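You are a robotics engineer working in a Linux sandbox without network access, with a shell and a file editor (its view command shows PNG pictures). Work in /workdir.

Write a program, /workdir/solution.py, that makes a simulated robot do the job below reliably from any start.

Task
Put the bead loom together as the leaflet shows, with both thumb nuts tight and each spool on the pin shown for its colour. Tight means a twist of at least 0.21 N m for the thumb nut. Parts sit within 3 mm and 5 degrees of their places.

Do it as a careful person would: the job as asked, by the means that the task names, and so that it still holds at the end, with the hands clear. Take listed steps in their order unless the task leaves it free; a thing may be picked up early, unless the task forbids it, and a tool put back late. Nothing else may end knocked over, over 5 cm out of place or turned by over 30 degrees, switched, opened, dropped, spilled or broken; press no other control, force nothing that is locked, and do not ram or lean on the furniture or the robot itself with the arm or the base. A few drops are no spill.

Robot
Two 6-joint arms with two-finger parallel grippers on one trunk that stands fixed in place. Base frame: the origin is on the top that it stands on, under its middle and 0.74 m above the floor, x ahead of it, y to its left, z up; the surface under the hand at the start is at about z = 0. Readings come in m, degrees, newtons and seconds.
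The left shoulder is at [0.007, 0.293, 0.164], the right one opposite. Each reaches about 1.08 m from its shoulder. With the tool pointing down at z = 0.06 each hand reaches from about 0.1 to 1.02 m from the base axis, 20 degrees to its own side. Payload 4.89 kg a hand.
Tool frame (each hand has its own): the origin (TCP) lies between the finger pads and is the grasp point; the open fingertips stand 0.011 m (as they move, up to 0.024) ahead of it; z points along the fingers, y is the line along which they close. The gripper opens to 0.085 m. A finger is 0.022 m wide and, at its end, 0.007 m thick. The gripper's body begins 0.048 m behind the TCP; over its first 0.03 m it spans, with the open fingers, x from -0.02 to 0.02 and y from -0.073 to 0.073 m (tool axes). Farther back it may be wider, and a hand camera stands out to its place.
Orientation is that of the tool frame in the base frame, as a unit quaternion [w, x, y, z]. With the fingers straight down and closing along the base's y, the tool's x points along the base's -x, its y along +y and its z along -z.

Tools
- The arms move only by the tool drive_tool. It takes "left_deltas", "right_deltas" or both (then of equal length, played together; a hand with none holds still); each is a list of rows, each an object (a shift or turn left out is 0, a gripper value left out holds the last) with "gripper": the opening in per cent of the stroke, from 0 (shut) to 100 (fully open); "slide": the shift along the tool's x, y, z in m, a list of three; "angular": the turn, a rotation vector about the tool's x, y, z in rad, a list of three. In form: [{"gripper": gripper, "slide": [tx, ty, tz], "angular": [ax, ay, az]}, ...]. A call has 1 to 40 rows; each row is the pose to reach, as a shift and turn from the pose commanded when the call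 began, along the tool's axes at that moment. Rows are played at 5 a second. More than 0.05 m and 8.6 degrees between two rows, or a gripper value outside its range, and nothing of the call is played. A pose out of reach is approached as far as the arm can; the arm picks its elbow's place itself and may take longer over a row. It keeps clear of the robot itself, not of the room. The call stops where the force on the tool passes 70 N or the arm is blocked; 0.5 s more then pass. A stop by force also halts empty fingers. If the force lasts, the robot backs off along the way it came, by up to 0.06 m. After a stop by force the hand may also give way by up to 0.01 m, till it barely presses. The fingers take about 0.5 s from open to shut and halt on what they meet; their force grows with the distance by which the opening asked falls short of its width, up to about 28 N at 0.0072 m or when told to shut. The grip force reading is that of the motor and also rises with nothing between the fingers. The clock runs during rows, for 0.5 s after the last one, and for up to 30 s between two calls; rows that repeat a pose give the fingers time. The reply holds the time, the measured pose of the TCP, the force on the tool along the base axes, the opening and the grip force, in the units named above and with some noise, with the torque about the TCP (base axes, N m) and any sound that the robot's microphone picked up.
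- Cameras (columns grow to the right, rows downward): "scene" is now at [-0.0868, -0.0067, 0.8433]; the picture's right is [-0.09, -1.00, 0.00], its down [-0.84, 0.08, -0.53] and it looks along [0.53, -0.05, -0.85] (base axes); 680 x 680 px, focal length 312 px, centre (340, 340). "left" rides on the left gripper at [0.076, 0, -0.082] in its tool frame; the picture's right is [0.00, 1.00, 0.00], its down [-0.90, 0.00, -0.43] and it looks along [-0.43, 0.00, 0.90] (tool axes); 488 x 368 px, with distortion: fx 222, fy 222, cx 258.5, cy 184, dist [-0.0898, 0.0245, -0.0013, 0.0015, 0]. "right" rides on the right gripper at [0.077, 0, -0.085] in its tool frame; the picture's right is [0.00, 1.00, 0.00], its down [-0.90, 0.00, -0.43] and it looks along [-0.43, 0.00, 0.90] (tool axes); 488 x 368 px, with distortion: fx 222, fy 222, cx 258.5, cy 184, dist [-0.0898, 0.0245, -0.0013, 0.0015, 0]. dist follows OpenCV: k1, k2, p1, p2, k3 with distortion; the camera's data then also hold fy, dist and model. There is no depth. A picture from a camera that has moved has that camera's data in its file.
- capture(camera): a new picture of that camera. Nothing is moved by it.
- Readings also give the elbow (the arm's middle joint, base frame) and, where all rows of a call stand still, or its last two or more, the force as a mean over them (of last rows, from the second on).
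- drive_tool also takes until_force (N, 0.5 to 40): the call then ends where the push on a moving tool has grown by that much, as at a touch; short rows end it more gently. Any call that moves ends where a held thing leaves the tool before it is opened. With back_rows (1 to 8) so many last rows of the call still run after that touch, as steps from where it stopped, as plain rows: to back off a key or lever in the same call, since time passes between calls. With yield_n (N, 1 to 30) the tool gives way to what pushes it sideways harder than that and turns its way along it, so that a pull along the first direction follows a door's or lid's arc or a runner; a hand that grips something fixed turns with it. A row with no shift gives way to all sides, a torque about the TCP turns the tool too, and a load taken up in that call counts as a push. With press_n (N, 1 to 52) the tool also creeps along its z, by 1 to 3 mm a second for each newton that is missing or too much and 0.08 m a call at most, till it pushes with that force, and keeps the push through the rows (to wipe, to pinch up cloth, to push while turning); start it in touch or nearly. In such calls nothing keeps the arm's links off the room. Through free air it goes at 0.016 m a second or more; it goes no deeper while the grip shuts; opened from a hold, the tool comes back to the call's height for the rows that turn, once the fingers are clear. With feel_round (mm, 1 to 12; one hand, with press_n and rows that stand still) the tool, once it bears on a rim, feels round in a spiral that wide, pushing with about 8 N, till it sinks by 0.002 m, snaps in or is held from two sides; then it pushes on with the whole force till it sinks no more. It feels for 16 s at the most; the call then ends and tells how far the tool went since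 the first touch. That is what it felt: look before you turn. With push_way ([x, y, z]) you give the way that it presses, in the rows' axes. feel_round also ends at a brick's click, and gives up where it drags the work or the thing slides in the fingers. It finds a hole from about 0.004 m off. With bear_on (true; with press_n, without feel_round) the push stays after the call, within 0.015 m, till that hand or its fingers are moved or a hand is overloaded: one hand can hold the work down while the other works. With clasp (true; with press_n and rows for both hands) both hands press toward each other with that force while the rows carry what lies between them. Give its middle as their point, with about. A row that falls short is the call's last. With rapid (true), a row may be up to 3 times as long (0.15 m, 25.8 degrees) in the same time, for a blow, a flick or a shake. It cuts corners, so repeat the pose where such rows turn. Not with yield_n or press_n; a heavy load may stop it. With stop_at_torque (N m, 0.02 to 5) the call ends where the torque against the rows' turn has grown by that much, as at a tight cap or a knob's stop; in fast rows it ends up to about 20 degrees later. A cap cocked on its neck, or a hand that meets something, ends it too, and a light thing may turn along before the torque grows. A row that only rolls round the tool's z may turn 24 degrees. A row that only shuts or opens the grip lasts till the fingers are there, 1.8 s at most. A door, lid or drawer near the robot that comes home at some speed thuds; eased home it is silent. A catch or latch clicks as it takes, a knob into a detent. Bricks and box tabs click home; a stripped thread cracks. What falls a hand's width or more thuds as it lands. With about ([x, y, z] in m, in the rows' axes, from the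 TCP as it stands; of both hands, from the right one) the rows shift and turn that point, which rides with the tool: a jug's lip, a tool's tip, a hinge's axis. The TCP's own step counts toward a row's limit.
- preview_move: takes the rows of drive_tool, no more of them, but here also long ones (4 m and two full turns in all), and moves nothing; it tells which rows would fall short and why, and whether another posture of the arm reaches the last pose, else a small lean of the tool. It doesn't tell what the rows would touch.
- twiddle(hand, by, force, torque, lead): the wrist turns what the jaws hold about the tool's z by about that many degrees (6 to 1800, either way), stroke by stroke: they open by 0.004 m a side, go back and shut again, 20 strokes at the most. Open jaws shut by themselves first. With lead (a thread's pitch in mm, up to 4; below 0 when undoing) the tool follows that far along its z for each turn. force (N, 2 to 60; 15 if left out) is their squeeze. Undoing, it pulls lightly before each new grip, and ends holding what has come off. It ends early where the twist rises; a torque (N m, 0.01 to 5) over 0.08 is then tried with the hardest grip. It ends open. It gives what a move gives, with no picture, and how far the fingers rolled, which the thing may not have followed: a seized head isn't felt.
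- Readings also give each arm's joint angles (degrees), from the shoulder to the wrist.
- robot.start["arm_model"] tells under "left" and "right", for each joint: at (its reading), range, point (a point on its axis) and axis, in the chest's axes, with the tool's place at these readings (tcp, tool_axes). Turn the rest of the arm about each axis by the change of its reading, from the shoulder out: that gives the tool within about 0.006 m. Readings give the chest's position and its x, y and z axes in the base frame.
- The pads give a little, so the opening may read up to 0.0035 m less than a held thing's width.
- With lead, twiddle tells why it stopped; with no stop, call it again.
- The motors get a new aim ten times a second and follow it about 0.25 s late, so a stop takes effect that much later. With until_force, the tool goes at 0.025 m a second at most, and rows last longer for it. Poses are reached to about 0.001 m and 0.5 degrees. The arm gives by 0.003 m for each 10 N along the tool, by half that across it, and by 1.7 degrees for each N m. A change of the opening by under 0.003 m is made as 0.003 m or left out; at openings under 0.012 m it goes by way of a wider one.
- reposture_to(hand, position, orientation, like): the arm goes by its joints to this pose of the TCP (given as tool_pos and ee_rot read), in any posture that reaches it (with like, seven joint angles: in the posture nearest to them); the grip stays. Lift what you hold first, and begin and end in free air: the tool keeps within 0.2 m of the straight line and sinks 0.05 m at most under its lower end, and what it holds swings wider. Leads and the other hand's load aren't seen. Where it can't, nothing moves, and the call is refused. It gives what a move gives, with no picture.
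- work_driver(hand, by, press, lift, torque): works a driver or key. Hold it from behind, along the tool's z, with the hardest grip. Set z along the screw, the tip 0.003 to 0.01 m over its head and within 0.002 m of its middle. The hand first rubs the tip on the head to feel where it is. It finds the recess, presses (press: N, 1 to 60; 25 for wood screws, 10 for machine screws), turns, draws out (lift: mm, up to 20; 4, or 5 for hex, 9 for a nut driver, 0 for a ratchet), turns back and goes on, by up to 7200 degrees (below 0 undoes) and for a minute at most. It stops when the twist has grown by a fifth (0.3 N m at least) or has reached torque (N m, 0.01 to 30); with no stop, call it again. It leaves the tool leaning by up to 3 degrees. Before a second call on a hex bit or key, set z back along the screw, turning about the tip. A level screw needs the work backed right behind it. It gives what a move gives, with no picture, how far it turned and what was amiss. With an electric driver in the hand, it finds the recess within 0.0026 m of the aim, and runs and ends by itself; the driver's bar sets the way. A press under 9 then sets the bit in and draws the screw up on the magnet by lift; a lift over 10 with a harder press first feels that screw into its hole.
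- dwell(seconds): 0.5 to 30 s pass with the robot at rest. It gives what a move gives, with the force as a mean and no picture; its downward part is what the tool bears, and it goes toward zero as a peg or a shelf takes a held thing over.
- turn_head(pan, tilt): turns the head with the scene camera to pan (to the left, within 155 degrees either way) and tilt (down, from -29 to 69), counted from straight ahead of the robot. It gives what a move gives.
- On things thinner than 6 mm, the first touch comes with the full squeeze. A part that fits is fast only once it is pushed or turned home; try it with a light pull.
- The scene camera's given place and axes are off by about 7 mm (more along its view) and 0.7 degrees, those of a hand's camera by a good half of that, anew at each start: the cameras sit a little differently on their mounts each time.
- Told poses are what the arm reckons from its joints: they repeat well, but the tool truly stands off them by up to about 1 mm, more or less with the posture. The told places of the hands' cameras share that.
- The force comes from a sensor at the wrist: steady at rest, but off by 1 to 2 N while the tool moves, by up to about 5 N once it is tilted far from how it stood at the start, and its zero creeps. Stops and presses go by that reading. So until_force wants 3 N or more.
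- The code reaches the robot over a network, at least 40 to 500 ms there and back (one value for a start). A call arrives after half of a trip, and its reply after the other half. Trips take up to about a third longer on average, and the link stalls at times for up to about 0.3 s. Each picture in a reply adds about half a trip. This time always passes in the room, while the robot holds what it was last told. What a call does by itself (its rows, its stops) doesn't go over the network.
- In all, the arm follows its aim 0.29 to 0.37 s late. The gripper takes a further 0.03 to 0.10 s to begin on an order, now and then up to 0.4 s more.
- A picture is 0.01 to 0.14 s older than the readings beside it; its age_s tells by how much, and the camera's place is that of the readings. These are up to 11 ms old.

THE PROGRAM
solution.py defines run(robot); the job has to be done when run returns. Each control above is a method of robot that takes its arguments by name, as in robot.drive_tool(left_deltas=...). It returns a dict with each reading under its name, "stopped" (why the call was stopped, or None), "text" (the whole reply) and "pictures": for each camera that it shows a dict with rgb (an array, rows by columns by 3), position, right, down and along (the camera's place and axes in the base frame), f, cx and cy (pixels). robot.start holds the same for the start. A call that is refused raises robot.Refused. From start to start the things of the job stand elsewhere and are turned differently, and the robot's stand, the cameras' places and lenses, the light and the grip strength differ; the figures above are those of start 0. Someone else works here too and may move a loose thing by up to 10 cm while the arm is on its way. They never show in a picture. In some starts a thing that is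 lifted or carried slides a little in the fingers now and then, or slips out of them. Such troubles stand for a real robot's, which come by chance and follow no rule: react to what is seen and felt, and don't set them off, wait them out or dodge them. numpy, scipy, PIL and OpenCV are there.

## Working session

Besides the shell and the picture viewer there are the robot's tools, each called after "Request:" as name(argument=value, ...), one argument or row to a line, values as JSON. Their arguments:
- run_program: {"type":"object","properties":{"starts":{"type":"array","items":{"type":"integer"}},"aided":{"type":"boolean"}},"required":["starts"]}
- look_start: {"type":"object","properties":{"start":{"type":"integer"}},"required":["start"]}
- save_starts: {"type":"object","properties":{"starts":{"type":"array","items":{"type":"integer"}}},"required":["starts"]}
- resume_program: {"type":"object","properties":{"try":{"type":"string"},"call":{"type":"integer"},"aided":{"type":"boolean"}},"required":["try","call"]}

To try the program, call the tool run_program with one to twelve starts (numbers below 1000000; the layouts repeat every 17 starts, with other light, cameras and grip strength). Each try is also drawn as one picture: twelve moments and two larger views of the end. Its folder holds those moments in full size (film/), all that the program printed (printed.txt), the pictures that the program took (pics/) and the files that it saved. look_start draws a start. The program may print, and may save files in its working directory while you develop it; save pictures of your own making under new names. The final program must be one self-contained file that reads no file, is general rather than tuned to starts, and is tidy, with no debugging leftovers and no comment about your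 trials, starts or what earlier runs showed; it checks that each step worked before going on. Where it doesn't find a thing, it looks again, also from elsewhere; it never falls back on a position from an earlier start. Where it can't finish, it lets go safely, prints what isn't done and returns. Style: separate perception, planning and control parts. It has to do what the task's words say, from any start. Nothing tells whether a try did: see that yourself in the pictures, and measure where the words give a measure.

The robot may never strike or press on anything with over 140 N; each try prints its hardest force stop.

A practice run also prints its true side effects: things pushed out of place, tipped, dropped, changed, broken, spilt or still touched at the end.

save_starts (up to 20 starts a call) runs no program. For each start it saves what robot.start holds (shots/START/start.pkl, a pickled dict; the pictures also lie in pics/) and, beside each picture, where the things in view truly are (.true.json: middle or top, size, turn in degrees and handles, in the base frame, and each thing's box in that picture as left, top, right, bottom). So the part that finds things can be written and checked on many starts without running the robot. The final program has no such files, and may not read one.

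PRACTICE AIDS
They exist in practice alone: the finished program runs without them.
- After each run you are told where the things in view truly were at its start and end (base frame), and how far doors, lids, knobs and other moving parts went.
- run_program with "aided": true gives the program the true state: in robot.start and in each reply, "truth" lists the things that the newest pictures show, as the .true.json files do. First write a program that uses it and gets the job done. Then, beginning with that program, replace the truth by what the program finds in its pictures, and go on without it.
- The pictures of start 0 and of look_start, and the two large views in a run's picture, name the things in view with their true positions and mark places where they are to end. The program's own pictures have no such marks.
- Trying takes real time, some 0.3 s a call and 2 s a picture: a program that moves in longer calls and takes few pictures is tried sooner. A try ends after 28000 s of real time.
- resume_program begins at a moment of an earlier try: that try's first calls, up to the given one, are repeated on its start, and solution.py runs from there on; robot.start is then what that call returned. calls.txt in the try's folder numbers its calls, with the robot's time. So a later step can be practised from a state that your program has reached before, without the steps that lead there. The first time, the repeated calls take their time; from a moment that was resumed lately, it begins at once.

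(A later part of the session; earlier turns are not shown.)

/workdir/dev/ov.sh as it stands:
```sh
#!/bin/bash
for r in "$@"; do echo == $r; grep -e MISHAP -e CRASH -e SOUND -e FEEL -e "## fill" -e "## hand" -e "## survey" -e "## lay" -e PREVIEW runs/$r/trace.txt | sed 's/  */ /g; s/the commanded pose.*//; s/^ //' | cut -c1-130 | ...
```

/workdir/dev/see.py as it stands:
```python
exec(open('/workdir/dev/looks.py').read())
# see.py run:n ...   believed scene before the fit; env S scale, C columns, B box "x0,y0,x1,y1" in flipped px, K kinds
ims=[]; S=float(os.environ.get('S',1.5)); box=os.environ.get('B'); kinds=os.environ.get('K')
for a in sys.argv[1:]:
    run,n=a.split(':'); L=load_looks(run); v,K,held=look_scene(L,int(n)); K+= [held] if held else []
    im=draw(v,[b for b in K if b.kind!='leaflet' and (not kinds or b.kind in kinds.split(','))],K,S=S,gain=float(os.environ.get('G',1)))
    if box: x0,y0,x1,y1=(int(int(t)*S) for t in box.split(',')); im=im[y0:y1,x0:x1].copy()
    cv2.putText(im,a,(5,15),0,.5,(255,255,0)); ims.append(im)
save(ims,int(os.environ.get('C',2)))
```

Request:
run_program(
  starts=[64,65,66,67,68,69,70,71,73,74,76,80],
  aided=true,
)

```text
start 64: the program ran to its end; ended at 1134 s after 559 calls; force stops 0; side effects: none; picture: runs/020_start64/film.png
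truly, at the start (base frame, m): loom bed middle [0.244, -0.024, 0.024], turned -91.0 degrees; end frame middle [0.335, 0.222, 0.044], turned 0.0 degrees; warp roller middle [0.335, 0.314, 0.021], turned -90.0 degrees; spring comb middle [0.335, 0.38, 0.025], turned -90.0 degrees; thread spool middle [0.2, 0.362, 0.027], turned 125.0 degrees; end frame middle [0.332, -0.284, 0.044], turned -1.0 degrees; warp roller middle [0.331, -0.376, 0.021], turned -91.0 degrees; spring comb middle [0.329, -0.442, 0.025], turned -91.0 degrees; thumb nut middle [0.198, 0.281, 0.017], turned -88.0 degrees; thumb nut middle [0.221, -0.265, 0.017], turned 89.0 degrees; leaflet middle [0.529, -0.066, 0.133], turned -90.0 degrees; parts board middle [0.291, -0.351, 0.009], turned -91.0 degrees; parts board middle [0.295, 0.29, 0.009], turned -90.0 degrees
truly, at the end (base frame, m): loom bed middle [0.244, -0.024, 0.024], turned -91.0 degrees; end frame middle [0.245, 0.091, 0.053], turned 89.0 degrees; warp roller middle [0.335, 0.314, 0.021], turned -90.0 degrees; spring comb middle [0.335, 0.38, 0.025], turned -90.0 degrees; end frame middle [0.242, -0.138, 0.053], turned -91.0 degrees; warp roller middle [0.331, -0.376, 0.021], turned -91.0 degrees; spring comb middle [0.329, -0.442, 0.025], turned -91.0 degrees; thread spool middle [0.22, -0.325, 0.027], turned -91.0 degrees; bead dish middle [0.224, -0.412, 0.019], turned -91.0 degrees; thumb nut middle [0.245, 0.061, 0.042], turned 88.0 degrees; thumb nut middle [0.242, -0.109, 0.042], turned 33.0 degrees; parts board middle [0.291, -0.351, 0.009], turned -91.0 degrees; parts board middle [0.295, 0.29, 0.009], turned -90.0 degrees; leaflet middle [0.529, -0.066, 0.133], turned -90.0 degrees; club t-shirt middle [0.241, 0.739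, 0.04], its own corners (two of the hem, then the upper outer ends) [[0.23, 0.775, 0.006], [0.216, 0.751, 0.006], [0.26, 0.667, 0.005], [0.176, 0.842, 0.005]], the middle of its top edge [0.269, 0.796, 0.008], 19% lying open
Not done: left roller, right roller, left comb, right comb, red spool, blue spool, bead dish

start 65: the program ran to its end; ended at 611 s after 321 calls; force stops 0; side effects: none; picture: runs/020_start65/film.png
truly, at the start (base frame, m): loom bed middle [0.254, -0.082, 0.024], turned -93.0 degrees; end frame middle [0.335, 0.172, 0.044], turned 0.0 degrees; warp roller middle [0.335, 0.264, 0.021], turned -90.0 degrees; spring comb middle [0.335, 0.33, 0.025], turned -90.0 degrees; thread spool middle [0.194, 0.217, 0.027], turned -17.0 degrees; end frame middle [0.327, -0.347, 0.044], turned -4.0 degrees; warp roller middle [0.32, -0.439, 0.021], turned -94.0 degrees; spring comb middle [0.314, -0.505, 0.025], turned -94.0 degrees; thread spool middle [0.239, -0.368, 0.027], turned 51.0 degrees; bead dish middle [0.211, -0.469, 0.019], turned -94.0 degrees; thumb nut middle [0.218, 0.266, 0.017], turned 32.0 degrees; thumb nut middle [0.205, -0.299, 0.017], turned 164.0 degrees; leaflet middle [0.523, -0.085, 0.133], turned -88.0 degrees; parts board middle [0.281, -0.412, 0.009], turned -94.0 degrees
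truly, at the end (base frame, m): loom bed middle [0.256, -0.083, 0.024], turned -93.0 degrees; end frame middle [0.262, 0.031, 0.053], turned 87.0 degrees; warp roller middle [0.335, 0.264, 0.021], turned -90.0 degrees; spring comb middle [0.335, 0.33, 0.025], turned -90.0 degrees; thread spool middle [0.194, 0.217, 0.027], turned -17.0 degrees; end frame middle [0.25, -0.198, 0.053], turned -94.0 degrees; warp roller middle [0.32, -0.439, 0.021], turned -94.0 degrees; spring comb middle [0.314, -0.505, 0.025], turned -94.0 degrees; thread spool middle [0.239, -0.368, 0.027], turned 51.0 degrees; bead dish middle [0.211, -0.469, 0.019], turned -94.0 degrees; thumb nut middle [0.26, 0.002, 0.042], turned -20.0 degrees; thumb nut middle [0.252, -0.168, 0.042], turned 56.0 degrees; parts board middle [0.281, -0.412, 0.009], turned -94.0 degrees; parts board middle [0.295, 0.24, 0.009], turned -90.0 degrees; leaflet middle [0.523, -0.085, 0.133], turned -88.0 degrees; club t-shirt middle [0.242, 0.689, 0.04], its own corners (two of the hem, then the upper outer ends) [[0.23, 0.725, 0.006], [0.216, 0.701, 0.006], [0.26, 0.617, 0.005], [0.176, 0.792, 0.005]], the middle of its top edge [0.269, 0.746, 0.008], 19% lying open
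Not done: left roller, right roller, left comb, right comb, red spool, blue spool, bead dish

start 66: the program ran to its end; ended at 520 s after 254 calls; force stops 0; side effects: none; picture: runs/020_start66/film.png
truly, at the start (base frame, m): loom bed middle [0.24, -0.103, 0.024], turned -130.0 degrees; end frame middle [0.335, 0.172, 0.044], turned 0.0 degrees; warp roller middle [0.335, 0.264, 0.021], turned -90.0 degrees; spring comb middle [0.335, 0.33, 0.025], turned -90.0 degrees; thread spool middle [0.247, 0.086, 0.013], turned -6.0 degrees; end frame middle [0.335, -0.342, 0.044], turned 0.0 degrees; warp roller middle [0.335, -0.434, 0.021], turned -90.0 degrees; spring comb middle [0.335, -0.5, 0.025], turned -90.0 degrees; thread spool middle [0.242, -0.387, 0.027], turned -23.0 degrees; bead dish middle [0.229, -0.472, 0.019], turned -90.0 degrees; thumb nut middle [0.227, 0.282, 0.017], turned 75.0 degrees; thumb nut middle [0.202, -0.319, 0.017], turned 58.0 degrees; leaflet middle [0.526, -0.101, 0.133], turned -89.0 degrees; parts board middle [0.295, -0.41, 0.009], turned -90.0 degrees; parts board middle [0.295, 0.24, 0.009], turned -90.0 degrees
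truly, at the end (base frame, m): loom bed middle [0.238, -0.101, 0.024], turned -131.0 degrees; end frame middle [0.313, -0.014, 0.053], turned 49.0 degrees; warp roller middle [0.337, 0.264, 0.021], turned -91.0 degrees; spring comb middle [0.335, 0.33, 0.025], turned -90.0 degrees; thread spool middle [0.247, 0.086, 0.013], turned -6.0 degrees; end frame middle [0.162, -0.188, 0.053], turned -131.0 degrees; warp roller middle [0.331, -0.431, 0.021], turned -89.0 degrees; spring comb middle [0.332, -0.496, 0.025], turned -89.0 degrees; thread spool middle [0.238, -0.384, 0.027], turned -22.0 degrees; bead dish middle [0.226, -0.469, 0.019], turned -89.0 degrees; thumb nut middle [0.293, -0.037, 0.042], turned -129.0 degrees; thumb nut middle [0.182, -0.166, 0.042], turned -156.0 degrees; parts board middle [0.291, -0.406, 0.009], turned -89.0 degrees; parts board middle [0.295, 0.24, 0.009], turned -90.0 degrees; leaflet middle [0.526, -0.101, 0.133], turned -89.0 degrees; club t-shirt middle [0.242, 0.689, 0.04], its own corners (two of the hem, then the upper outer ends) [[0.23, 0.725, 0.006], [0.216, 0.701, 0.006], [0.261, 0.617, 0.005], [0.176, 0.791, 0.005]], the middle of its top edge [0.269, 0.746, 0.008], 19% lying open
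Not done: left roller, right roller, left comb, right comb, red spool, blue spool, bead dish

start 67: the program ran to its end; ended at 949 s after 573 calls; force stops 0; side effects: none; picture: runs/020_start67/film.png
truly, at the start (base frame, m): loom bed middle [0.235, 0.021, 0.024], turned -84.0 degrees; end frame middle [0.335, 0.272, 0.044], turned 0.0 degrees; warp roller middle [0.335, 0.364, 0.021], turned -90.0 degrees; spring comb middle [0.335, 0.43, 0.025], turned -90.0 degrees; thread spool middle [0.372, 0.146, 0.018], turned 57.0 degrees; end frame middle [0.335, -0.242, 0.044], turned 0.0 degrees; warp roller middle [0.335, -0.334, 0.021], turned -90.0 degrees; spring comb middle [0.335, -0.4, 0.025], turned -90.0 degrees; thread spool middle [0.24, -0.288, 0.027], turned -135.0 degrees; bead dish middle [0.229, -0.372, 0.019], turned -90.0 degrees; thumb nut middle [0.239, 0.313, 0.017], turned 1.0 degrees; thumb nut middle [0.23, -0.205, 0.017], turned -53.0 degrees; leaflet middle [0.525, 0.015, 0.133], turned -90.0 degrees; parts board middle [0.295, 0.34, 0.009], turned -90.0 degrees; parts board middle [0.295, -0.31, 0.009], turned -90.0 degrees
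truly, at the end (base frame, m): loom bed middle [0.234, 0.021, 0.024], turned -83.0 degrees; end frame middle [0.22, 0.134, 0.053], turned 98.0 degrees; warp roller middle [0.217, 0.166, 0.068], turned 98.0 degrees; spring comb middle [0.248, -0.1, 0.088], turned -83.0 degrees; thread spool middle [0.372, 0.146, 0.018], turned 57.0 degrees; end frame middle [0.247, -0.093, 0.053], turned -84.0 degrees; warp roller middle [0.25, -0.125, 0.068], turned 96.0 degrees; spring comb middle [0.219, 0.141, 0.088], turned -82.0 degrees; thread spool middle [0.24, -0.288, 0.027], turned -135.0 degrees; bead dish middle [0.229, -0.372, 0.019], turned -90.0 degrees; thumb nut middle [0.26, 0.322, 0.017], turned 2.0 degrees; thumb nut middle [0.23, -0.205, 0.017], turned -53.0 degrees; parts board middle [0.315, 0.351, 0.009], turned -89.0 degrees; parts board middle [0.295, -0.31, 0.009], turned -90.0 degrees; leaflet middle [0.531, 0.016, 0.133], turned -88.0 degrees
Not done: left thumb nut, right thumb nut, red spool, blue spool, bead dish

start 68: the program ran to its end; ended at 740 s after 319 calls; force stops 0; side effects: none; picture: runs/020_start68/film.png
truly, at the start (base frame, m): loom bed middle [0.289, -0.037, 0.024], turned -97.0 degrees; end frame middle [0.349, 0.228, 0.044], turned 87.0 degrees; warp roller middle [0.214, 0.333, 0.02], turned 92.0 degrees; spring comb middle [0.335, 0.38, 0.025], turned -90.0 degrees; thread spool middle [0.224, 0.284, 0.027], turned -96.0 degrees; end frame middle [0.335, -0.292, 0.044], turned 0.0 degrees; warp roller middle [0.335, -0.384, 0.021], turned -90.0 degrees; spring comb middle [0.335, -0.45, 0.025], turned -90.0 degrees; thread spool middle [0.223, -0.335, 0.027], turned -90.0 degrees; bead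 dish middle [0.213, -0.393, 0.019], turned -166.0 degrees; thumb nut middle [0.223, 0.205, 0.017], turned 90.0 degrees; thumb nut middle [0.255, -0.29, 0.017], turned 90.0 degrees; leaflet middle [0.52, -0.035, 0.133], turned -90.0 degrees; parts board middle [0.295, -0.36, 0.009], turned -90.0 degrees; parts board middle [0.295, 0.29, 0.009], turned -90.0 degrees
truly, at the end (base frame, m): loom bed middle [0.293, -0.039, 0.024], turned -97.0 degrees; end frame middle [0.307, 0.075, 0.053], turned 83.0 degrees; warp roller middle [0.214, 0.335, 0.02], turned 92.0 degrees; spring comb middle [0.335, 0.38, 0.025], turned -90.0 degrees; thread spool middle [0.224, 0.284, 0.027], turned -96.0 degrees; end frame middle [0.28, -0.153, 0.053], turned -97.0 degrees; warp roller middle [0.335, -0.384, 0.021], turned -90.0 degrees; spring comb middle [0.335, -0.45, 0.025], turned -90.0 degrees; thread spool middle [0.223, -0.335, 0.027], turned -90.0 degrees; bead dish middle [0.213, -0.393, 0.019], turned -166.0 degrees; thumb nut middle [0.303, 0.045, 0.042], turned -68.0 degrees; thumb nut middle [0.283, -0.124, 0.042], turned 22.0 degrees; parts board middle [0.295, -0.36, 0.009], turned -90.0 degrees; parts board middle [0.295, 0.29, 0.009], turned -90.0 degrees; leaflet middle [0.52, -0.035, 0.133], turned -90.0 degrees
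Not done: left roller, right roller, left comb, right comb, red spool, blue spool, bead dish

start 69: the program ran to its end; ended at 1646 s after 729 calls; force stops 0; side effects: none; picture: runs/020_start69/film.png
truly, at the start (base frame, m): loom bed middle [0.222, -0.025, 0.024], turned -82.0 degrees; end frame middle [0.335, 0.222, 0.044], turned 0.0 degrees; warp roller middle [0.335, 0.314, 0.021], turned -90.0 degrees; spring comb middle [0.335, 0.38, 0.025], turned -90.0 degrees; thread spool middle [0.243, 0.338, 0.027], turned -112.0 degrees; end frame middle [0.335, -0.292, 0.044], turned 0.0 degrees; warp roller middle [0.335, -0.384, 0.021], turned -90.0 degrees; spring comb middle [0.335, -0.45, 0.025], turned -90.0 degrees; thread spool middle [0.25, -0.321, 0.027], turned -50.0 degrees; bead dish middle [0.229, -0.422, 0.019], turned -90.0 degrees; thumb nut middle [0.251, 0.201, 0.017], turned 166.0 degrees; leaflet middle [0.525, -0.035, 0.133], turned -90.0 degrees; parts board middle [0.295, -0.36, 0.009], turned -90.0 degrees; parts board middle [0.295, 0.29, 0.009], turned -90.0 degrees
truly, at the end (base frame, m): loom bed middle [0.212, -0.028, 0.024], turned -87.0 degrees; end frame middle [0.207, 0.087, 0.053], turned 93.0 degrees; warp roller middle [0.22, -0.175, 0.068], turned 93.0 degrees; spring comb middle [0.205, 0.092, 0.06], turned 20.0 degrees; thread spool middle [0.242, 0.343, 0.027], turned -113.0 degrees; end frame middle [0.218, -0.143, 0.053], turned -87.0 degrees; warp roller middle [0.206, 0.119, 0.068], turned 93.0 degrees; spring comb middle [0.218, -0.15, 0.088], turned -87.0 degrees; thread spool middle [0.25, -0.321, 0.027], turned -50.0 degrees; bead dish middle [0.229, -0.422, 0.019], turned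 -90.0 degrees; thumb nut middle [0.297, 0.282, 0.017], turned -140.0 degrees; thumb nut middle [0.202, -0.264, 0.017], turned 121.0 degrees; parts board middle [0.295, -0.36, 0.009], turned -90.0 degrees; parts board middle [0.294, 0.294, 0.009], turned -91.0 degrees; leaflet middle [0.525, -0.035, 0.133], turned -90.0 degrees
Not done: left thumb nut, right thumb nut, left comb, red spool, blue spool, bead dish

start 70: the program ran to its end; ended at 666 s after 341 calls; force stops 0; side effects: none; picture: runs/020_start70/film.png
truly, at the start (base frame, m): loom bed middle [0.27, 0.01, 0.024], turned -110.0 degrees; end frame middle [0.385, 0.272, 0.044], turned 0.0 degrees; warp roller middle [0.385, 0.364, 0.021], turned -90.0 degrees; spring comb middle [0.385, 0.43, 0.025], turned -90.0 degrees; thread spool middle [0.264, 0.275, 0.027], turned -75.0 degrees; end frame middle [0.385, -0.242, 0.044], turned 0.0 degrees; warp roller middle [0.385, -0.334, 0.021], turned -90.0 degrees; spring comb middle [0.385, -0.4, 0.025], turned -90.0 degrees; thumb nut middle [0.279, 0.38, 0.017], turned 75.0 degrees; thumb nut middle [0.298, -0.213, 0.017], turned 21.0 degrees; leaflet middle [0.577, 0.009, 0.133], turned -89.0 degrees; parts board middle [0.345, -0.31, 0.009], turned -90.0 degrees; parts board middle [0.345, 0.34, 0.009], turned -90.0 degrees
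truly, at the end (base frame, m): loom bed middle [0.272, 0.008, 0.024], turned -112.0 degrees; end frame middle [0.314, 0.115, 0.053], turned 69.0 degrees; warp roller middle [0.385, 0.364, 0.021], turned -90.0 degrees; spring comb middle [0.385, 0.43, 0.025], turned -90.0 degrees; thread spool middle [0.264, 0.275, 0.027], turned -75.0 degrees; end frame middle [0.229, -0.098, 0.053], turned -111.0 degrees; warp roller middle [0.385, -0.334, 0.021], turned -90.0 degrees; spring comb middle [0.385, -0.4, 0.025], turned -90.0 degrees; thread spool middle [0.261, -0.311, 0.027], turned 119.0 degrees; bead dish middle [0.279, -0.372, 0.019], turned -90.0 degrees; thumb nut middle [0.303, 0.087, 0.042], turned -173.0 degrees; thumb nut middle [0.24, -0.071, 0.042], turned 156.0 degrees; parts board middle [0.345, 0.34, 0.009], turned -90.0 degrees; parts board middle [0.345, -0.31, 0.009], turned -90.0 degrees
Not done: left roller, right roller, left comb, right comb, red spool, blue spool, bead dish

start 71: the program ran to its end; ended at 737 s after 325 calls; force stops 0; side effects: none; picture: runs/020_start71/film.png
truly, at the start (base frame, m): loom bed middle [0.281, 0.016, 0.024], turned -53.0 degrees; end frame middle [0.406, 0.29, 0.044], turned -99.0 degrees; warp roller middle [0.242, 0.389, 0.02], turned -60.0 degrees; spring comb middle [0.385, 0.43, 0.025], turned -90.0 degrees; thread spool middle [0.243, 0.317, 0.027], turned -55.0 degrees; end frame middle [0.378, -0.26, 0.044], turned -3.0 degrees; warp roller middle [0.372, -0.351, 0.021], turned -93.0 degrees; spring comb middle [0.369, -0.417, 0.025], turned -93.0 degrees; thread spool middle [0.263, -0.296, 0.027], turned -93.0 degrees; bead dish middle [0.264, -0.383, 0.019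], turned -93.0 degrees; thumb nut middle [0.309, 0.228, 0.017], turned 32.0 degrees; thumb nut middle [0.267, -0.236, 0.017], turned 87.0 degrees; leaflet middle [0.575, -0.024, 0.133], turned -91.0 degrees; parts board middle [0.334, -0.325, 0.009], turned -93.0 degrees; parts board middle [0.345, 0.34, 0.009], turned -90.0 degrees
truly, at the end (base frame, m): loom bed middle [0.282, 0.015, 0.024], turned -53.0 degrees; end frame middle [0.213, 0.108, 0.053], turned 126.0 degrees; warp roller middle [0.242, 0.389, 0.02], turned -60.0 degrees; spring comb middle [0.385, 0.43, 0.025], turned -90.0 degrees; thread spool middle [0.243, 0.317, 0.027], turned -55.0 degrees; end frame middle [0.351, -0.078, 0.053], turned -53.0 degrees; warp roller middle [0.372, -0.351, 0.021], turned -93.0 degrees; spring comb middle [0.369, -0.417, 0.025], turned -93.0 degrees; thread spool middle [0.263, -0.296, 0.027], turned -93.0 degrees; bead dish middle [0.264, -0.383, 0.019], turned -93.0 degrees; thumb nut middle [0.231, 0.083, 0.042], turned 166.0 degrees; thumb nut middle [0.333, -0.053, 0.042], turned 15.0 degrees; parts board middle [0.345, 0.34, 0.009], turned -90.0 degrees; parts board middle [0.334, -0.325, 0.009], turned -93.0 degrees
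Not done: left roller, right roller, left comb, right comb, red spool, blue spool, bead dish

start 73: the program ran to its end; ended at 815 s after 464 calls; force stops 0; side effects: none; picture: runs/020_start73/film.png
truly, at the start (base frame, m): loom bed middle [0.33, -0.045, 0.024], turned -86.0 degrees; end frame middle [0.445, 0.226, 0.044], turned 56.0 degrees; warp roller middle [0.342, 0.302, 0.021], turned -12.0 degrees; spring comb middle [0.435, 0.38, 0.025], turned -90.0 degrees; thread spool middle [0.476, 0.115, 0.018], turned -26.0 degrees; end frame middle [0.435, -0.292, 0.044], turned 0.0 degrees; warp roller middle [0.435, -0.384, 0.021], turned -90.0 degrees; spring comb middle [0.435, -0.45, 0.025], turned -90.0 degrees; thread spool middle [0.347, -0.356, 0.027], turned 86.0 degrees; bead dish middle [0.329, -0.422, 0.019], turned -90.0 degrees; thumb nut middle [0.342, 0.201, 0.017], turned 135.0 degrees; thumb nut middle [0.306, -0.279, 0.017], turned 86.0 degrees; leaflet middle [0.62, -0.035, 0.133], turned -90.0 degrees; parts board middle [0.395, -0.36, 0.009], turned -90.0 degrees; parts board middle [0.395, 0.29, 0.009], turned -90.0 degrees
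truly, at the end (base frame, m): loom bed middle [0.331, -0.045, 0.024], turned -86.0 degrees; end frame middle [0.322, 0.07, 0.053], turned 94.0 degrees; warp roller middle [0.34, 0.302, 0.021], turned -12.0 degrees; spring comb middle [0.435, 0.38, 0.025], turned -90.0 degrees; thread spool middle [0.476, 0.115, 0.018], turned -26.0 degrees; end frame middle [0.34, -0.159, 0.053], turned -86.0 degrees; warp roller middle [0.435, -0.384, 0.021], turned -90.0 degrees; spring comb middle [0.435, -0.45, 0.025], turned -90.0 degrees; thread spool middle [0.347, -0.356, 0.027], turned 86.0 degrees; bead dish middle [0.329, -0.422, 0.019], turned -90.0 degrees; thumb nut middle [0.324, 0.04, 0.042], turned -80.0 degrees; thumb nut middle [0.337, -0.129, 0.042], turned 116.0 degrees; parts board middle [0.395, -0.36, 0.009], turned -90.0 degrees; parts board middle [0.395, 0.29, 0.009], turned -90.0 degrees
Not done: left roller, right roller, left comb, right comb, red spool, blue spool, bead dish

start 74: the program ran to its end; ended at 1828 s after 1098 calls; force stops 0; side effects: none; picture: runs/020_start74/film.png
truly, at the start (base frame, m): loom bed middle [0.268, -0.026, 0.024], turned -94.0 degrees; end frame middle [0.335, 0.222, 0.044], turned 0.0 degrees; warp roller middle [0.335, 0.314, 0.021], turned -90.0 degrees; spring comb middle [0.335, 0.38, 0.025], turned -90.0 degrees; thread spool middle [0.191, 0.357, 0.027], turned 172.0 degrees; end frame middle [0.359, -0.281, 0.044], turned -81.0 degrees; warp roller middle [0.335, -0.384, 0.021], turned -90.0 degrees; spring comb middle [0.335, -0.45, 0.025], turned -90.0 degrees; thread spool middle [0.226, -0.353, 0.027], turned -102.0 degrees; bead dish middle [0.229, -0.422, 0.019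], turned -90.0 degrees; thumb nut middle [0.196, 0.263, 0.017], turned 167.0 degrees; thumb nut middle [0.207, -0.242, 0.017], turned -127.0 degrees; leaflet middle [0.529, -0.032, 0.133], turned -89.0 degrees; parts board middle [0.295, -0.36, 0.009], turned -90.0 degrees; parts board middle [0.295, 0.29, 0.009], turned -90.0 degrees
truly, at the end (base frame, m): loom bed middle [0.267, -0.03, 0.024], turned -95.0 degrees; end frame middle [0.277, 0.084, 0.053], turned 84.0 degrees; warp roller middle [0.279, 0.115, 0.068], turned -96.0 degrees; spring comb middle [0.277, 0.091, 0.088], turned -96.0 degrees; end frame middle [0.258, -0.144, 0.053], turned -95.0 degrees; warp roller middle [0.257, -0.175, 0.068], turned 85.0 degrees; spring comb middle [0.296, -0.221, 0.003], turned 85.0 degrees; thread spool middle [0.226, -0.353, 0.027], turned -102.0 degrees; bead dish middle [0.229, -0.422, 0.019], turned -90.0 degrees; thumb nut middle [0.196, 0.263, 0.017], turned 167.0 degrees; thumb nut middle [0.207, -0.242, 0.017], turned -127.0 degrees; parts board middle [0.295, -0.36, 0.009], turned -90.0 degrees; parts board middle [0.295, 0.29, 0.009], turned -90.0 degrees; leaflet middle [0.53, -0.032, 0.133], turned -89.0 degrees; club t-shirt middle [0.241, 0.739, 0.04], its own corners (two of the hem, then the upper outer ends) [[0.23, 0.775, 0.006], [0.216, 0.751, 0.006], [0.26, 0.667, 0.005], [0.176, 0.842, 0.005]], the middle of its top edge [0.269, 0.796, 0.008], 19% lying open
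Not done: left thumb nut, right thumb nut, left comb, right comb, red spool, blue spool, bead dish

start 76: the program ran to its end; ended at 1518 s after 848 calls; force stops 0; side effects: none; picture: runs/020_start76/film.png
truly, at the start (base frame, m): loom bed middle [0.281, -0.074, 0.024], turned -89.0 degrees; end frame middle [0.383, 0.182, 0.044], turned 1.0 degrees; warp roller middle [0.273, 0.272, 0.02], turned 89.0 degrees; spring comb middle [0.38, 0.34, 0.025], turned -89.0 degrees; thread spool middle [0.308, 0.313, 0.027], turned 3.0 degrees; end frame middle [0.385, -0.342, 0.044], turned 0.0 degrees; warp roller middle [0.385, -0.434, 0.021], turned -90.0 degrees; spring comb middle [0.385, -0.5, 0.025], turned -90.0 degrees; thread spool middle [0.3, -0.403, 0.027], turned -101.0 degrees; bead dish middle [0.273, -0.46, 0.019], turned 76.0 degrees; thumb nut middle [0.42, 0.071, 0.008], turned 79.0 degrees; thumb nut middle [0.25, -0.305, 0.017], turned 134.0 degrees; leaflet middle [0.574, -0.079, 0.133], turned -90.0 degrees
truly, at the end (base frame, m): loom bed middle [0.281, -0.074, 0.024], turned -89.0 degrees; end frame middle [0.279, 0.042, 0.053], turned 91.0 degrees; warp roller middle [0.279, 0.074, 0.068], turned -89.0 degrees; spring comb middle [0.2, 0.126, 0.016], turned -21.0 degrees; thread spool middle [0.308, 0.313, 0.027], turned 3.0 degrees; end frame middle [0.283, -0.189, 0.053], turned -89.0 degrees; warp roller middle [0.285, -0.221, 0.068], turned -89.0 degrees; spring comb middle [0.339, -0.268, 0.003], turned 67.0 degrees; thread spool middle [0.3, -0.403, 0.027], turned -101.0 degrees; bead dish middle [0.273, -0.46, 0.019], turned 76.0 degrees; thumb nut middle [0.42, 0.071, 0.008], turned 79.0 degrees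; thumb nut middle [0.25, -0.305, 0.017], turned 134.0 degrees; parts board middle [0.345, -0.41, 0.009], turned -90.0 degrees; parts board middle [0.341, 0.249, 0.009], turned -89.0 degrees; club t-shirt middle [0.292, 0.689, 0.04], its own corners (two of the hem, then the upper outer ends) [[0.28, 0.725, 0.006], [0.266, 0.701, 0.006], [0.31, 0.617, 0.005], [0.226, 0.792, 0.005]], the middle of its top edge [0.319, 0.746, 0.008], 19% lying open; leaflet middle [0.574, -0.079, 0.133], turned -90.0 degrees
Not done: left thumb nut, right thumb nut, left comb, right comb, red spool, blue spool, bead dish

start 80: the program ran to its end; ended at 870 s after 465 calls; force stops 0; side effects: none; picture: runs/020_start80/film.png
truly, at the start (base frame, m): loom bed middle [0.255, -0.024, 0.024], turned 103.0 degrees; end frame middle [0.301, 0.216, 0.044], turned 176.0 degrees; warp roller middle [0.335, 0.314, 0.021], turned -90.0 degrees; spring comb middle [0.335, 0.38, 0.025], turned -90.0 degrees; thread spool middle [0.209, 0.216, 0.027], turned 157.0 degrees; end frame middle [0.335, -0.292, 0.044], turned 0.0 degrees; warp roller middle [0.335, -0.384, 0.021], turned -90.0 degrees; spring comb middle [0.335, -0.45, 0.025], turned -90.0 degrees; thread spool middle [0.236, -0.35, 0.027], turned 70.0 degrees; bead dish middle [0.205, -0.422, 0.019], turned -3.0 degrees; thumb nut middle [0.243, 0.348, 0.017], turned -124.0 degrees; thumb nut middle [0.206, -0.232, 0.013], turned -34.0 degrees; leaflet middle [0.526, -0.053, 0.133], turned -90.0 degrees; parts board middle [0.295, -0.36, 0.009], turned -90.0 degrees
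truly, at the end (base frame, m): loom bed middle [0.255, -0.021, 0.024], turned 103.0 degrees; end frame middle [0.229, 0.092, 0.053], turned 104.0 degrees; warp roller middle [0.222, 0.123, 0.068], turned -75.0 degrees; spring comb middle [0.282, -0.139, 0.088], turned 103.0 degrees; thread spool middle [0.209, 0.216, 0.027], turned 157.0 degrees; end frame middle [0.28, -0.133, 0.053], turned -77.0 degrees; warp roller middle [0.287, -0.163, 0.068], turned -77.0 degrees; spring comb middle [0.319, 0.014, 0.019], turned -151.0 degrees; bead dish middle [0.206, -0.42, 0.019], turned -3.0 degrees; thumb nut middle [0.243, 0.348, 0.017], turned -124.0 degrees; thumb nut middle [0.21, -0.23, 0.012], turned -32.0 degrees; leaflet middle [0.526, -0.053, 0.133], turned -90.0 degrees; parts board middle [0.295, 0.29, 0.009], turned -90.0 degrees; parts board middle [0.296, -0.359, 0.009], turned -90.0 degrees; club t-shirt middle [0.241, 0.739, 0.04], its own corners (two of the hem, then the upper outer ends) [[0.23, 0.775, 0.006], [0.216, 0.751, 0.006], [0.26, 0.667, 0.005], [0.176, 0.842, 0.005]], the middle of its top edge [0.269, 0.796, 0.008], 19% lying open
Not done: left thumb nut, right thumb nut, right comb, red spool, blue spool, bead dish
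```

```bash
cd /workdir; cat /tmp/r1.txt | cut -c1-200; cat /tmp/r2.txt; python3 /tmp/nl.py 020 comb | cut -c1-150; python3 /tmp/nl.py 020 roller | cut -c1-150
```

```text
ok   1 nut w1 [241 206  17] y152 HANDL c8 w28/28 60/0 air [-20. -58. -66.] [-21.  58. -25.] .... 49s | R c0 w28 0/0 49s
ok   16 nut w1 [250 249  17] y-90 HANDL c8 w28/28 60/0 air [-20. -58. -66.] [-21.  58. -25.] .... 56s | R c0 w28 0/0 56s
ok   6 nut w1 [ 201 -210    8] y-85 DRAG [-70.   0.] lean 40 | HANDR c9 w28/28 60/0 air [-20.  58.  66.] [-21. -58.  25.] .... 57s | L c0 w28 0/0 384s
ok   1 nut w1 [ 234 -296   17] y-83 R c17 w28 45/45>(356,-128)t90 | R c8 w28 45/45 243s
ok   5 nut w1 [318 211  17] y158 HANDL c9 w28/28 60/0 air [-20. -58. -66.] [-21.  58. 155.] .... 585s | R c0 w28 0/0 587s
ok   5 nut w1 [334 224  17] y11 HANDL c4 w28/28 30/30 air [-22. -55.  10.] [-22.  55. -81.] .... 40s | R c8 w28 30/60 528s
ok   2 nut w1 [314 146  36] y178 L c4 w28 0/0>(200,168)t180 | HANDL c10 w28/28 60/0 air [-20. -58. -66.] [-21.  58. -25.] .... 60s | R c0 w28 0/0 790s
ok   12 nut w1 [216 273  17] y-160 HANDL c8 w28/28 60/0 air [-20. -58. -66.] [-21.  58. 155.] .... 70s | R c0 w28 0/0 70s
ok   10 nut w1 [300 165  17] y-112 HANDL c8 w28/28 60/0 air [-20. -58. -66.] [-21.  58. -25.] .... 58s | R c0 w28 0/0 58s
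ok   5 nut w1 [314 148   8] y-67 L c17 w28 45/45>(440,40)t90 | L c9 w28 30/60 119s
0 left roller: L c4 w23 14/15>(128,180)t0 + L c0 w22 0/0 38s | bead dish: R c4 w48 30/30>(152,-176)t0 + R c1 w48 0/0 16s
1 bead dish: R c4 w48 15/15 9s
2 
3 left roller: L c5 w22 15/0 14s
4 blue spool: L c8 w27 45/45 77s | bead dish: R c4 w48 30/30>(300,40)t0 + L c1 w48 0/0 185s
5 
6 blue spool: L c4 w27 30/30 28s | bead dish: R c4 w48 15/15 8s
7 right roller: R c3 w23 1/0>(120,-180)t0 + R c0 w22 0/0 49s | red spool: R c4 w27 31/30 36s | blue spool: L c4 w27 30/30 114s | bead dish: R c12 w48 45/45>(296,-308)t0 + R c1 w48 0/0 aside [8. 0.] 138s
8 bead dish: R c2 w48 15/15 29s
9 left thumb nut: L c1 w28 16/15 8s | right thumb nut: R c1 w28 0/0 28s | blue spool: L c3 w27 15/15 39s | bead dish: R c2 w48 15/15 31s
10 left roller: R c2 w22 15/0 23s
11 right thumb nut: R c1 w28 16/15 10s | left roller: L c8 w22 29/30 aside [16.  0.] 194s | red spool: R c1 w27 15/15 25s | bead dish: R c3 w48 15/15 50s
12 left thumb nut: HANDR c0 w28/28 14/0 air [ -18.   33. -121.] [ -18.  -33. -149.] .xx. 19s + L c0 w28 0/0 89s | red spool: R c1 w27 16/15 37s | bead dish: R c4 w48 30/30>(168,-180)t0 + R c1 w48 0/0 50s
14 red spool: R c2 w27 15/15 33s | bead dish: R c4 w48 30/30>(360,-244)t0 + R c1 w48 0/0 97s
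15 red spool: R c1 w27 16/15 37s | blue spool: L c8 w27 30/60 45s
16 red spool: R c1 w27 14/15 15s | bead dish: R c2 w48 15/15 10s
67 298 comb dev  [336. 334. 152.] (array([337., 332.,  25.]), 0) [' comb (336.6,331.3,8.9 y91.9 t0.0) (0.7250781655']
67 320 comb dev  [250. 166. 152.] (array([238., 233.,  12.]), 90) [' comb (238.1,248.7,11.9 y48.8 t90.0) (0.56222587']
67 368 comb dev  [ 403. -120.  137.] (array([ 372., -122.,   16.]), 0) [' comb (371.8,-121.7,0.0 y94.2 t0.0) (0.584626257']
67 390 comb dev  [ 310. -106.  151.] (array([370., -23.,   3.]), 90) [' comb (359.7,-10.6,2.9 y-106.0 t90.0) (0.7563095']
67 471 comb dev  [247. 122. 151.] (array([244., 126.,  44.]), 9) [' comb (278.7,264.4,11.9 y-77.9 t90.0) (0.7437684']
69 558 comb dev  [ 218. -150.  152.] (array([ 217., -151.,   88.]), 0) [' comb (217.7,-149.7,72.7 y93.9 t0.0) (0.61722582']
69 582 comb dev  [216. 108. 150.] (array([198.,  90.,  61.]), 78) [' comb (205.4,79.6,59.8 y3.4 t77.1) (0.5729004144']
74 286 comb dev  [ 300. -196.  151.] (array([ 296., -217.,    3.]), 90) [' comb (297.6,-201.5,2.9 y-17.4 t90.0) (0.5994521']
74 517 comb dev  [331. 196. 151.] (array([330., 198.,  25.]), 0) [' comb (330.5,197.2,8.8 y86.8 t0.0) (0.7723331451']
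74 539 comb dev  [305. 139. 151.] (array([323., 253.,  12.]), 90) [' comb (326.3,237.0,11.9 y-174.6 t90.0) (0.772576']
74 569 comb real [326.  83. 166.] (array([359.,  20.,  14.]), 95) [' comb (361.3,1.0,12.1 y-6.9 t85.9) (0.6041663885']
74 630 comb dev  [ 364. -111.  152.] (array([ 365., -111.,   16.]), 0) [' comb None None']
74 661 comb dev  [334.   1. 152.] (array([353., -11.,  13.]), 106) [' comb (340.6,-1.4,18.1 y-5.0 t73.8) (0.772416770']
76 297 comb dev  [ 354. -287.  151.] (array([ 339., -268.,    3.]), 90) [' comb None None']
76 321 comb dev  [434. 204. 136.] (array([449., 206.,  12.]), 90) [' comb (436.8,194.9,11.7 y105.7 t90.0) (0.6743868']
76 372 comb dev  [ 333. -159.  151.] (array([ 367., -131.,    3.]), 90) [' comb (377.4,-127.9,2.9 y147.1 t90.0) (0.6024166']
76 680 comb dev  [200. 126. 151.] (array([200., 126.,  16.]), 0) [' comb None None']
80 259 comb dev  [316. 217. 152.] (array([316., 217.,  25.]), 0) [' comb (315.9,217.0,8.9 y97.4 t0.0) (0.7931551337']
80 281 comb dev  [276. 146. 151.] (array([306., 197.,  12.]), 90) [' comb (291.3,202.2,11.9 y-147.4 t90.0) (0.822887']
80 341 comb dev  [ 355. -367.  150.] (array([ 378., -367.,   15.]), 78) [' comb (380.5,-352.0,11.7 y-151.5 t90.0) (0.66453']
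80 360 comb real [ 426. -373.   50.] (array([ 382., -353.,   12.]), 90) [' comb None None']
80 382 comb dev  [ 282. -142.  151.] (array([ 282., -142.,   88.]), 0) [' comb (286.7,-141.4,72.7 y103.3 t0.0) (0.6871225']
80 430 comb real [ 411. -362.   60.] (array([ 392., -340.,   12.]), 90) [' comb (396.9,-325.5,11.6 y-90.8 t90.0) (0.542819']
67 97 roller dev  [232. 178. 144.] (array([219., 211.,  33.]), 152) [' roller (218.6,210.4,33.4 y15.5 t14.1) (0.713605']
67 119 roller dev  [220. 198. 141.] (array([231., 200.,  36.]), 135) [' roller (230.4,199.1,36.6 y-3.4 t17.1) (0.716222']
67 141 roller dev  [224. 195. 140.] (array([197., 167.,  39.]), 99) [' roller (196.1,166.2,39.5 y-167.5 t0.0) (0.76156']
67 182 roller dev  [258. 140. 144.] (array([297., 127.,  27.]), 81) [' roller (297.3,126.2,28.3 y95.7 t15.3) (0.744228']
67 208 roller dev  [ 308. -211.  144.] (array([ 307., -211.,   21.]), 9) [' roller (306.6,-211.1,20.7 y94.2 t0.0) (0.769498']
67 230 roller dev  [ 261. -136.  143.] (array([ 331., -172.,   12.]), 152) [' roller (330.8,-172.0,11.5 y95.9 t0.0) (0.742647']
69 97 roller dev  [219. 131. 143.] (array([221., 133.,  99.]), 9) [' roller None None']
69 121 roller dev  [201. 120. 143.] (array([221., 134.,  99.]), 9) [' roller (228.6,74.4,39.5 y97.2 t0.0) (0.76376336']
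69 164 roller dev  [207. 132. 146.] (array([199., 189.,  20.]), 153) [' roller (198.5,189.2,20.6 y-120.0 t0.0) (0.79482']
69 186 roller dev  [202. 163. 143.] (array([198., 158.,  16.]), 98) [' roller (197.0,157.7,14.8 y96.1 t5.9) (0.7893497']
69 243 roller dev  [252. 113. 144.] (array([266., 130.,  54.]), 69) [' roller None None']
69 489 roller real [321.  18.  53.] (array([322.,  18.,  12.]), 8) [' roller (321.0,18.3,11.5 y-110.9 t0.0) (0.818512']
69 514 roller dev  [281. -88. 142.] (array([284., -75.,  26.]), 50) [' roller (283.3,-74.7,27.4 y83.1 t16.7) (0.802614']
74 97 roller dev  [280. 121. 143.] (array([280., 122.,  68.]), 9) [' roller (279.1,121.8,68.2 y-94.9 t0.0) (0.789441']
74 121 roller dev  [ 326. -292.  142.] (array([ 325., -293.,   21.]), 9) [' roller (324.8,-292.7,20.5 y88.6 t0.0) (0.769452']
74 143 roller dev  [ 321. -277.  142.] (array([ 321., -255.,   21.]), 113) [' roller (320.5,-254.9,20.6 y88.9 t0.0) (0.784770']
74 165 roller dev  [ 289. -205.  143.] (array([ 278., -341.,   21.]), 166) [' roller (278.1,-341.2,20.4 y70.0 t0.0) (0.700366']
74 187 roller dev  [ 292. -229.  143.] (array([ 284., -227.,   12.]), 149) [' roller (284.0,-226.8,11.5 y88.9 t0.0) (0.771390']
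74 243 roller dev  [ 308. -165.  143.] (array([371., -90.,  12.]), 164) [' roller (371.1,-89.8,11.5 y-49.9 t0.0) (0.821997']
76 96 roller dev  [296. 192. 142.] (array([298., 193.,  21.]), 9) [' roller (298.4,192.5,20.4 y-174.5 t0.0) (0.72115']
76 118 roller dev  [279.  72. 144.] (array([279.,  74.,  68.]), 27) [' roller (279.1,73.2,68.0 y90.7 t1.7) (0.80161732']
76 142 roller dev  [ 366. -342.  143.] (array([ 366., -342.,   21.]), 8) [' roller (366.2,-342.1,20.8 y-88.7 t0.0) (0.80219']
76 164 roller dev  [ 295. -231.  144.] (array([ 304., -232.,   99.]), 9) [' roller None None']
80 124 roller dev  [334. 298. 143.] (array([323., 158.,  17.]), 85) [' roller (323.4,157.8,18.1 y77.8 t6.9) (0.7417538']
80 146 roller dev  [297. 142. 151.] (array([299., 142.,  17.]), 71) [' roller (299.3,141.5,16.9 y-144.6 t6.2) (0.81917']
80 168 roller dev  [244. 122. 134.] (array([233., 122.,  97.]), 15) [' roller None None']
80 192 roller dev  [245. 100. 143.] (array([232., 122.,  97.]), 12) [' roller (272.0,76.8,39.4 y80.1 t0.0) (0.76985192']
```

```bash
cd /workdir && sed -i 's/-e "## hand"/-e "## hand" -e "## drag"/' dev/ov.sh; dev/ov.sh 020_start67 020_start69 020_start74 020_start76 020_start80 | grep -v -e SOUND -e FEEL -e "DEV DROP" -e '^$' | sed 's/MISHAP the//' | cut -c1-110
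```

```text
== 020_start67
   2 3 ## survey
[39 right end] [60 left end] [84 left roller] 
[193 right roller] 
   338 545 ## drag
[377 right comb] 
   408 667  comb cannot be gripped where it lies
   427 713 ## hand_over
[445 left comb] 
   449 754  comb is not where it was
   499 831 ## hand_over
[517 right comb] [538 left comb] 
== 020_start69
   2 3 ## survey
[39 right end] [60 left end] [84 left roller] 
[130 right roller] 
   141 255  fingers met something on the way to the roller
[151 left roller] 
   195 354 ## drag
   270 566  roller lies oddly in the fingers
   270 566 ## lay_aside
[287 left end] 
   297 620  left arm finds no way
   297 620 ## lay_aside
   297 620 re is no place to lay the frame down
   297 620 ## lay_aside
   297 620 re is no place to lay the frame down
   310 672  left arm finds no way
   310 672 ## lay_aside
   310 672 re is no place to lay the frame down
   310 672 ## lay_aside
   310 672 re is no place to lay the frame down
   323 722  left arm finds no way
   323 722 ## lay_aside
   323 722 re is no place to lay the frame down
   323 722 ## lay_aside
   323 722 re is no place to lay the frame down
   336 774  left arm finds no way
   336 774 ## lay_aside
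   336 774 re is no place to lay the frame down
   336 774 ## lay_aside
   336 774 re is no place to lay the frame down
   351 828  right arm finds no way
   351 828 ## lay_aside
   351 828 re is no place to lay the frame down
   351 828 ## lay_aside
   351 828 re is no place to lay the frame down
   366 883  left arm finds no way
   366 883 ## lay_aside
   366 883 re is no place to lay the frame down
   366 883 ## lay_aside
   366 883 re is no place to lay the frame down
   381 935  right arm finds no way
   381 935 ## lay_aside
   381 935 re is no place to lay the frame down
   381 935 ## lay_aside
   381 935 re is no place to lay the frame down
   396 988  left arm finds no way
   396 988 ## lay_aside
   396 988 re is no place to lay the frame down
   396 988 ## lay_aside
   396 988 re is no place to lay the frame down
   409 1040  left arm finds no way
   409 1040 ## lay_aside
   409 1040 re is no place to lay the frame down
   409 1040 ## lay_aside
   409 1040 re is no place to lay the frame down
   422 1092  left arm finds no way
   422 1092 ## lay_aside
   422 1092 re is no place to lay the frame down
   422 1092 ## lay_aside
   422 1092 re is no place to lay the frame down
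   439 1151  right arm finds no way
   439 1151 ## lay_aside
   439 1151 re is no place to lay the frame down
   439 1151 ## lay_aside
   439 1151 re is no place to lay the frame down[467 left roller] 
   470 1234  roller is not where it was
[479 right roller] 
   489 1265  left arm was stopped: stopped in row 4 (left hand): the held thing left the tool; 
[567 left comb] 
   591 1434 ## drag
   607 1479 ## survey
== 020_start74
   2 3 ## survey
[39 right end] [60 left end] [84 left roller] 
[106 right roller] 
   196 298 ## drag
   295 506  comb cannot be gripped where it lies
[502 left comb] 
   567 1012 ## hand_over
   569 1019  left arm was stopped: stopped in row 28 (left hand): the held thing left the tool; 
   597 1058 ## hand_over
   681 1202  grip missed the comb
   796 1370  comb did not stay as it was set down
== 020_start76
   2 4 ## survey
[39 right end] [60 left end] [83 left roller] 
[127 right roller] 
   173 278 ## survey
[284 right comb] 
[330 left comb] 
   340 524 ## hand_over
[358 right comb] 
   399 638  comb cannot be gripped where it lies
[444 right roller] [465 right comb] 
[591 left comb] 
   600 1043 ## drag
   621 1097 re is no room to grip the comb that way
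   628 1106  comb cannot be gripped where it lies
   648 1145 ## hand_over
   700 1229  comb cannot be gripped where it lies
== 020_start80
   2 3 ## survey
[39 left end] [60 right end] 
   65 112  frame is not where it was
[111 right roller] 
[201 left roller] [223 right roller] [246 right comb] 
   309 578 ## hand_over
[327 left comb] 
   360 659  right arm was stopped: stopped in row 3 (right hand): the held thing left the tool; 
[391 right comb] 
   411 755  grip missed the comb
   430 787  right arm was stopped: stopped in row 4 (right hand): the held thing left the tool; 
   449 821 ## hand_over
   459 846  right arm was stopped: fell short
   459 846 ## lay_aside
   459 846  right arm finds no way
   459 846 ## lay_aside
   459 846  right arm finds no way
```

```bash
cd /workdir && for a in "67 338 348" "69 195 205" "74 196 206" "76 600 610" "69 591 601"; do set -- $a; echo "-- $1"; awk -v a=$2 -v b=$3 '$1>=a && $1<=b' runs/020_start$1/trace.txt | grep -e " plan.*None" -e "play.*press_n" -e "play.*until" | grep -v "None 0.0" | sed "s/  */ /g; s/'push_way[^}]*//" | cut -c1-150 | awk '/plan/{if(c++)next}1' | head -3; done; S=1.2 C=3 B=40,40,450,368 python3 dev/see.py 020_start67:329 020_start67:350 020_start74:295 020_start76:399 020_start76:700 020_start80:347
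```

```text
-- 67
338 545 plan comb (238.1,248.7,12.0 y-167.3 t90.0) None 0.1s
342 562 play l 17 {'until_force': 3} (238.6,232.9,38.7 y-120.0 t0.2) e [ 0.19 -0.01 0.06] F [-0.8 0.3 -0.1] Tz 0.01 op 0.0 stopped in row..ose now lie
343 568 play l 27 {'press_n': 6, } (299.5,267.4,38.8 y-120.1 t0.1) e [ 0.24 -0.25 0. ] F [-3.6 0.3 7.3] Tz 0.00 op 0.0 
-- 69
195 354 plan roller (197.0,157.7,14.8 y96.1 t5.9) None 81.7s
199 392 play l 17 {'until_force': 3} (253.7,169.9,56.2 y59.8 t40.1) e [ 0.34 -0.16 -0.03] F [ 0.8 -0.2 -1.4] Tz -0.06 op 0.0 stopped in row..ose now l
200 396 play l 19 {'press_n': 6, } (209.8,170.0,40.9 y60.0 t40.0) e [ 2.54 3.12 -3.34] F [ 3.4 -1. 5.5] Tz -0.10 op 0.0 
-- 74
196 298 plan roller (284.0,-226.8,11.5 y88.9 t0.0) None 71.0s
200 335 play r 18 {'until_force': 3} (284.5,-226.6,46.5 y-89.8 t0.1) e [ 0.17 0.12 -0.04] F [-0.4 -0.4 1.2] Tz 0.04 op 0.0 stopped in row..ose now lie
201 338 play r 12 {'press_n': 6, } (306.1,-214.2,46.6 y-90.3 t0.2) e [ 0.06 0.01 -0. ] F [-1.3 -1.5 6.5] Tz 0.02 op 0.0 
-- 76
600 1043 plan comb (352.3,-133.7,2.9 y-94.1 t90.0) None 0.1s
604 1064 play r 17 {'until_force': 3} (367.5,-129.2,29.4 y-179.7 t0.3) e [ 0.01 0.27 -0. ] F [1.2 0.3 0.2] Tz -0.04 op 0.0 stopped in row..ose now lie
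605 1070 play r 27 {'press_n': 6, } (402.8,-69.4,29.3 y-179.7 t0.3) e [ 0.15 -0.28 -0. ] F [-0.8 -1.9 5.9] Tz -0.05 op 0.0 
-- 69
591 1434 plan comb (205.4,79.6,59.8 y3.4 t77.1) None 0.2s
595 1458 play l 17 {'until_force': 3} (198.9,93.4,108.6 y-30.0 t0.3) e [-0.25 -0.09 -0.04] F [ 0.4 0.8 -0.4] Tz 0.00 op 0.0 
596 1464 play l 27 {'press_n': 6, } (260.3,58.5,60.6 y-30.0 t0.3) e [ 0.25 -0.09 -0. ] F [0.2 0.9 0.6] Tz -0.01 op 0.0 
```

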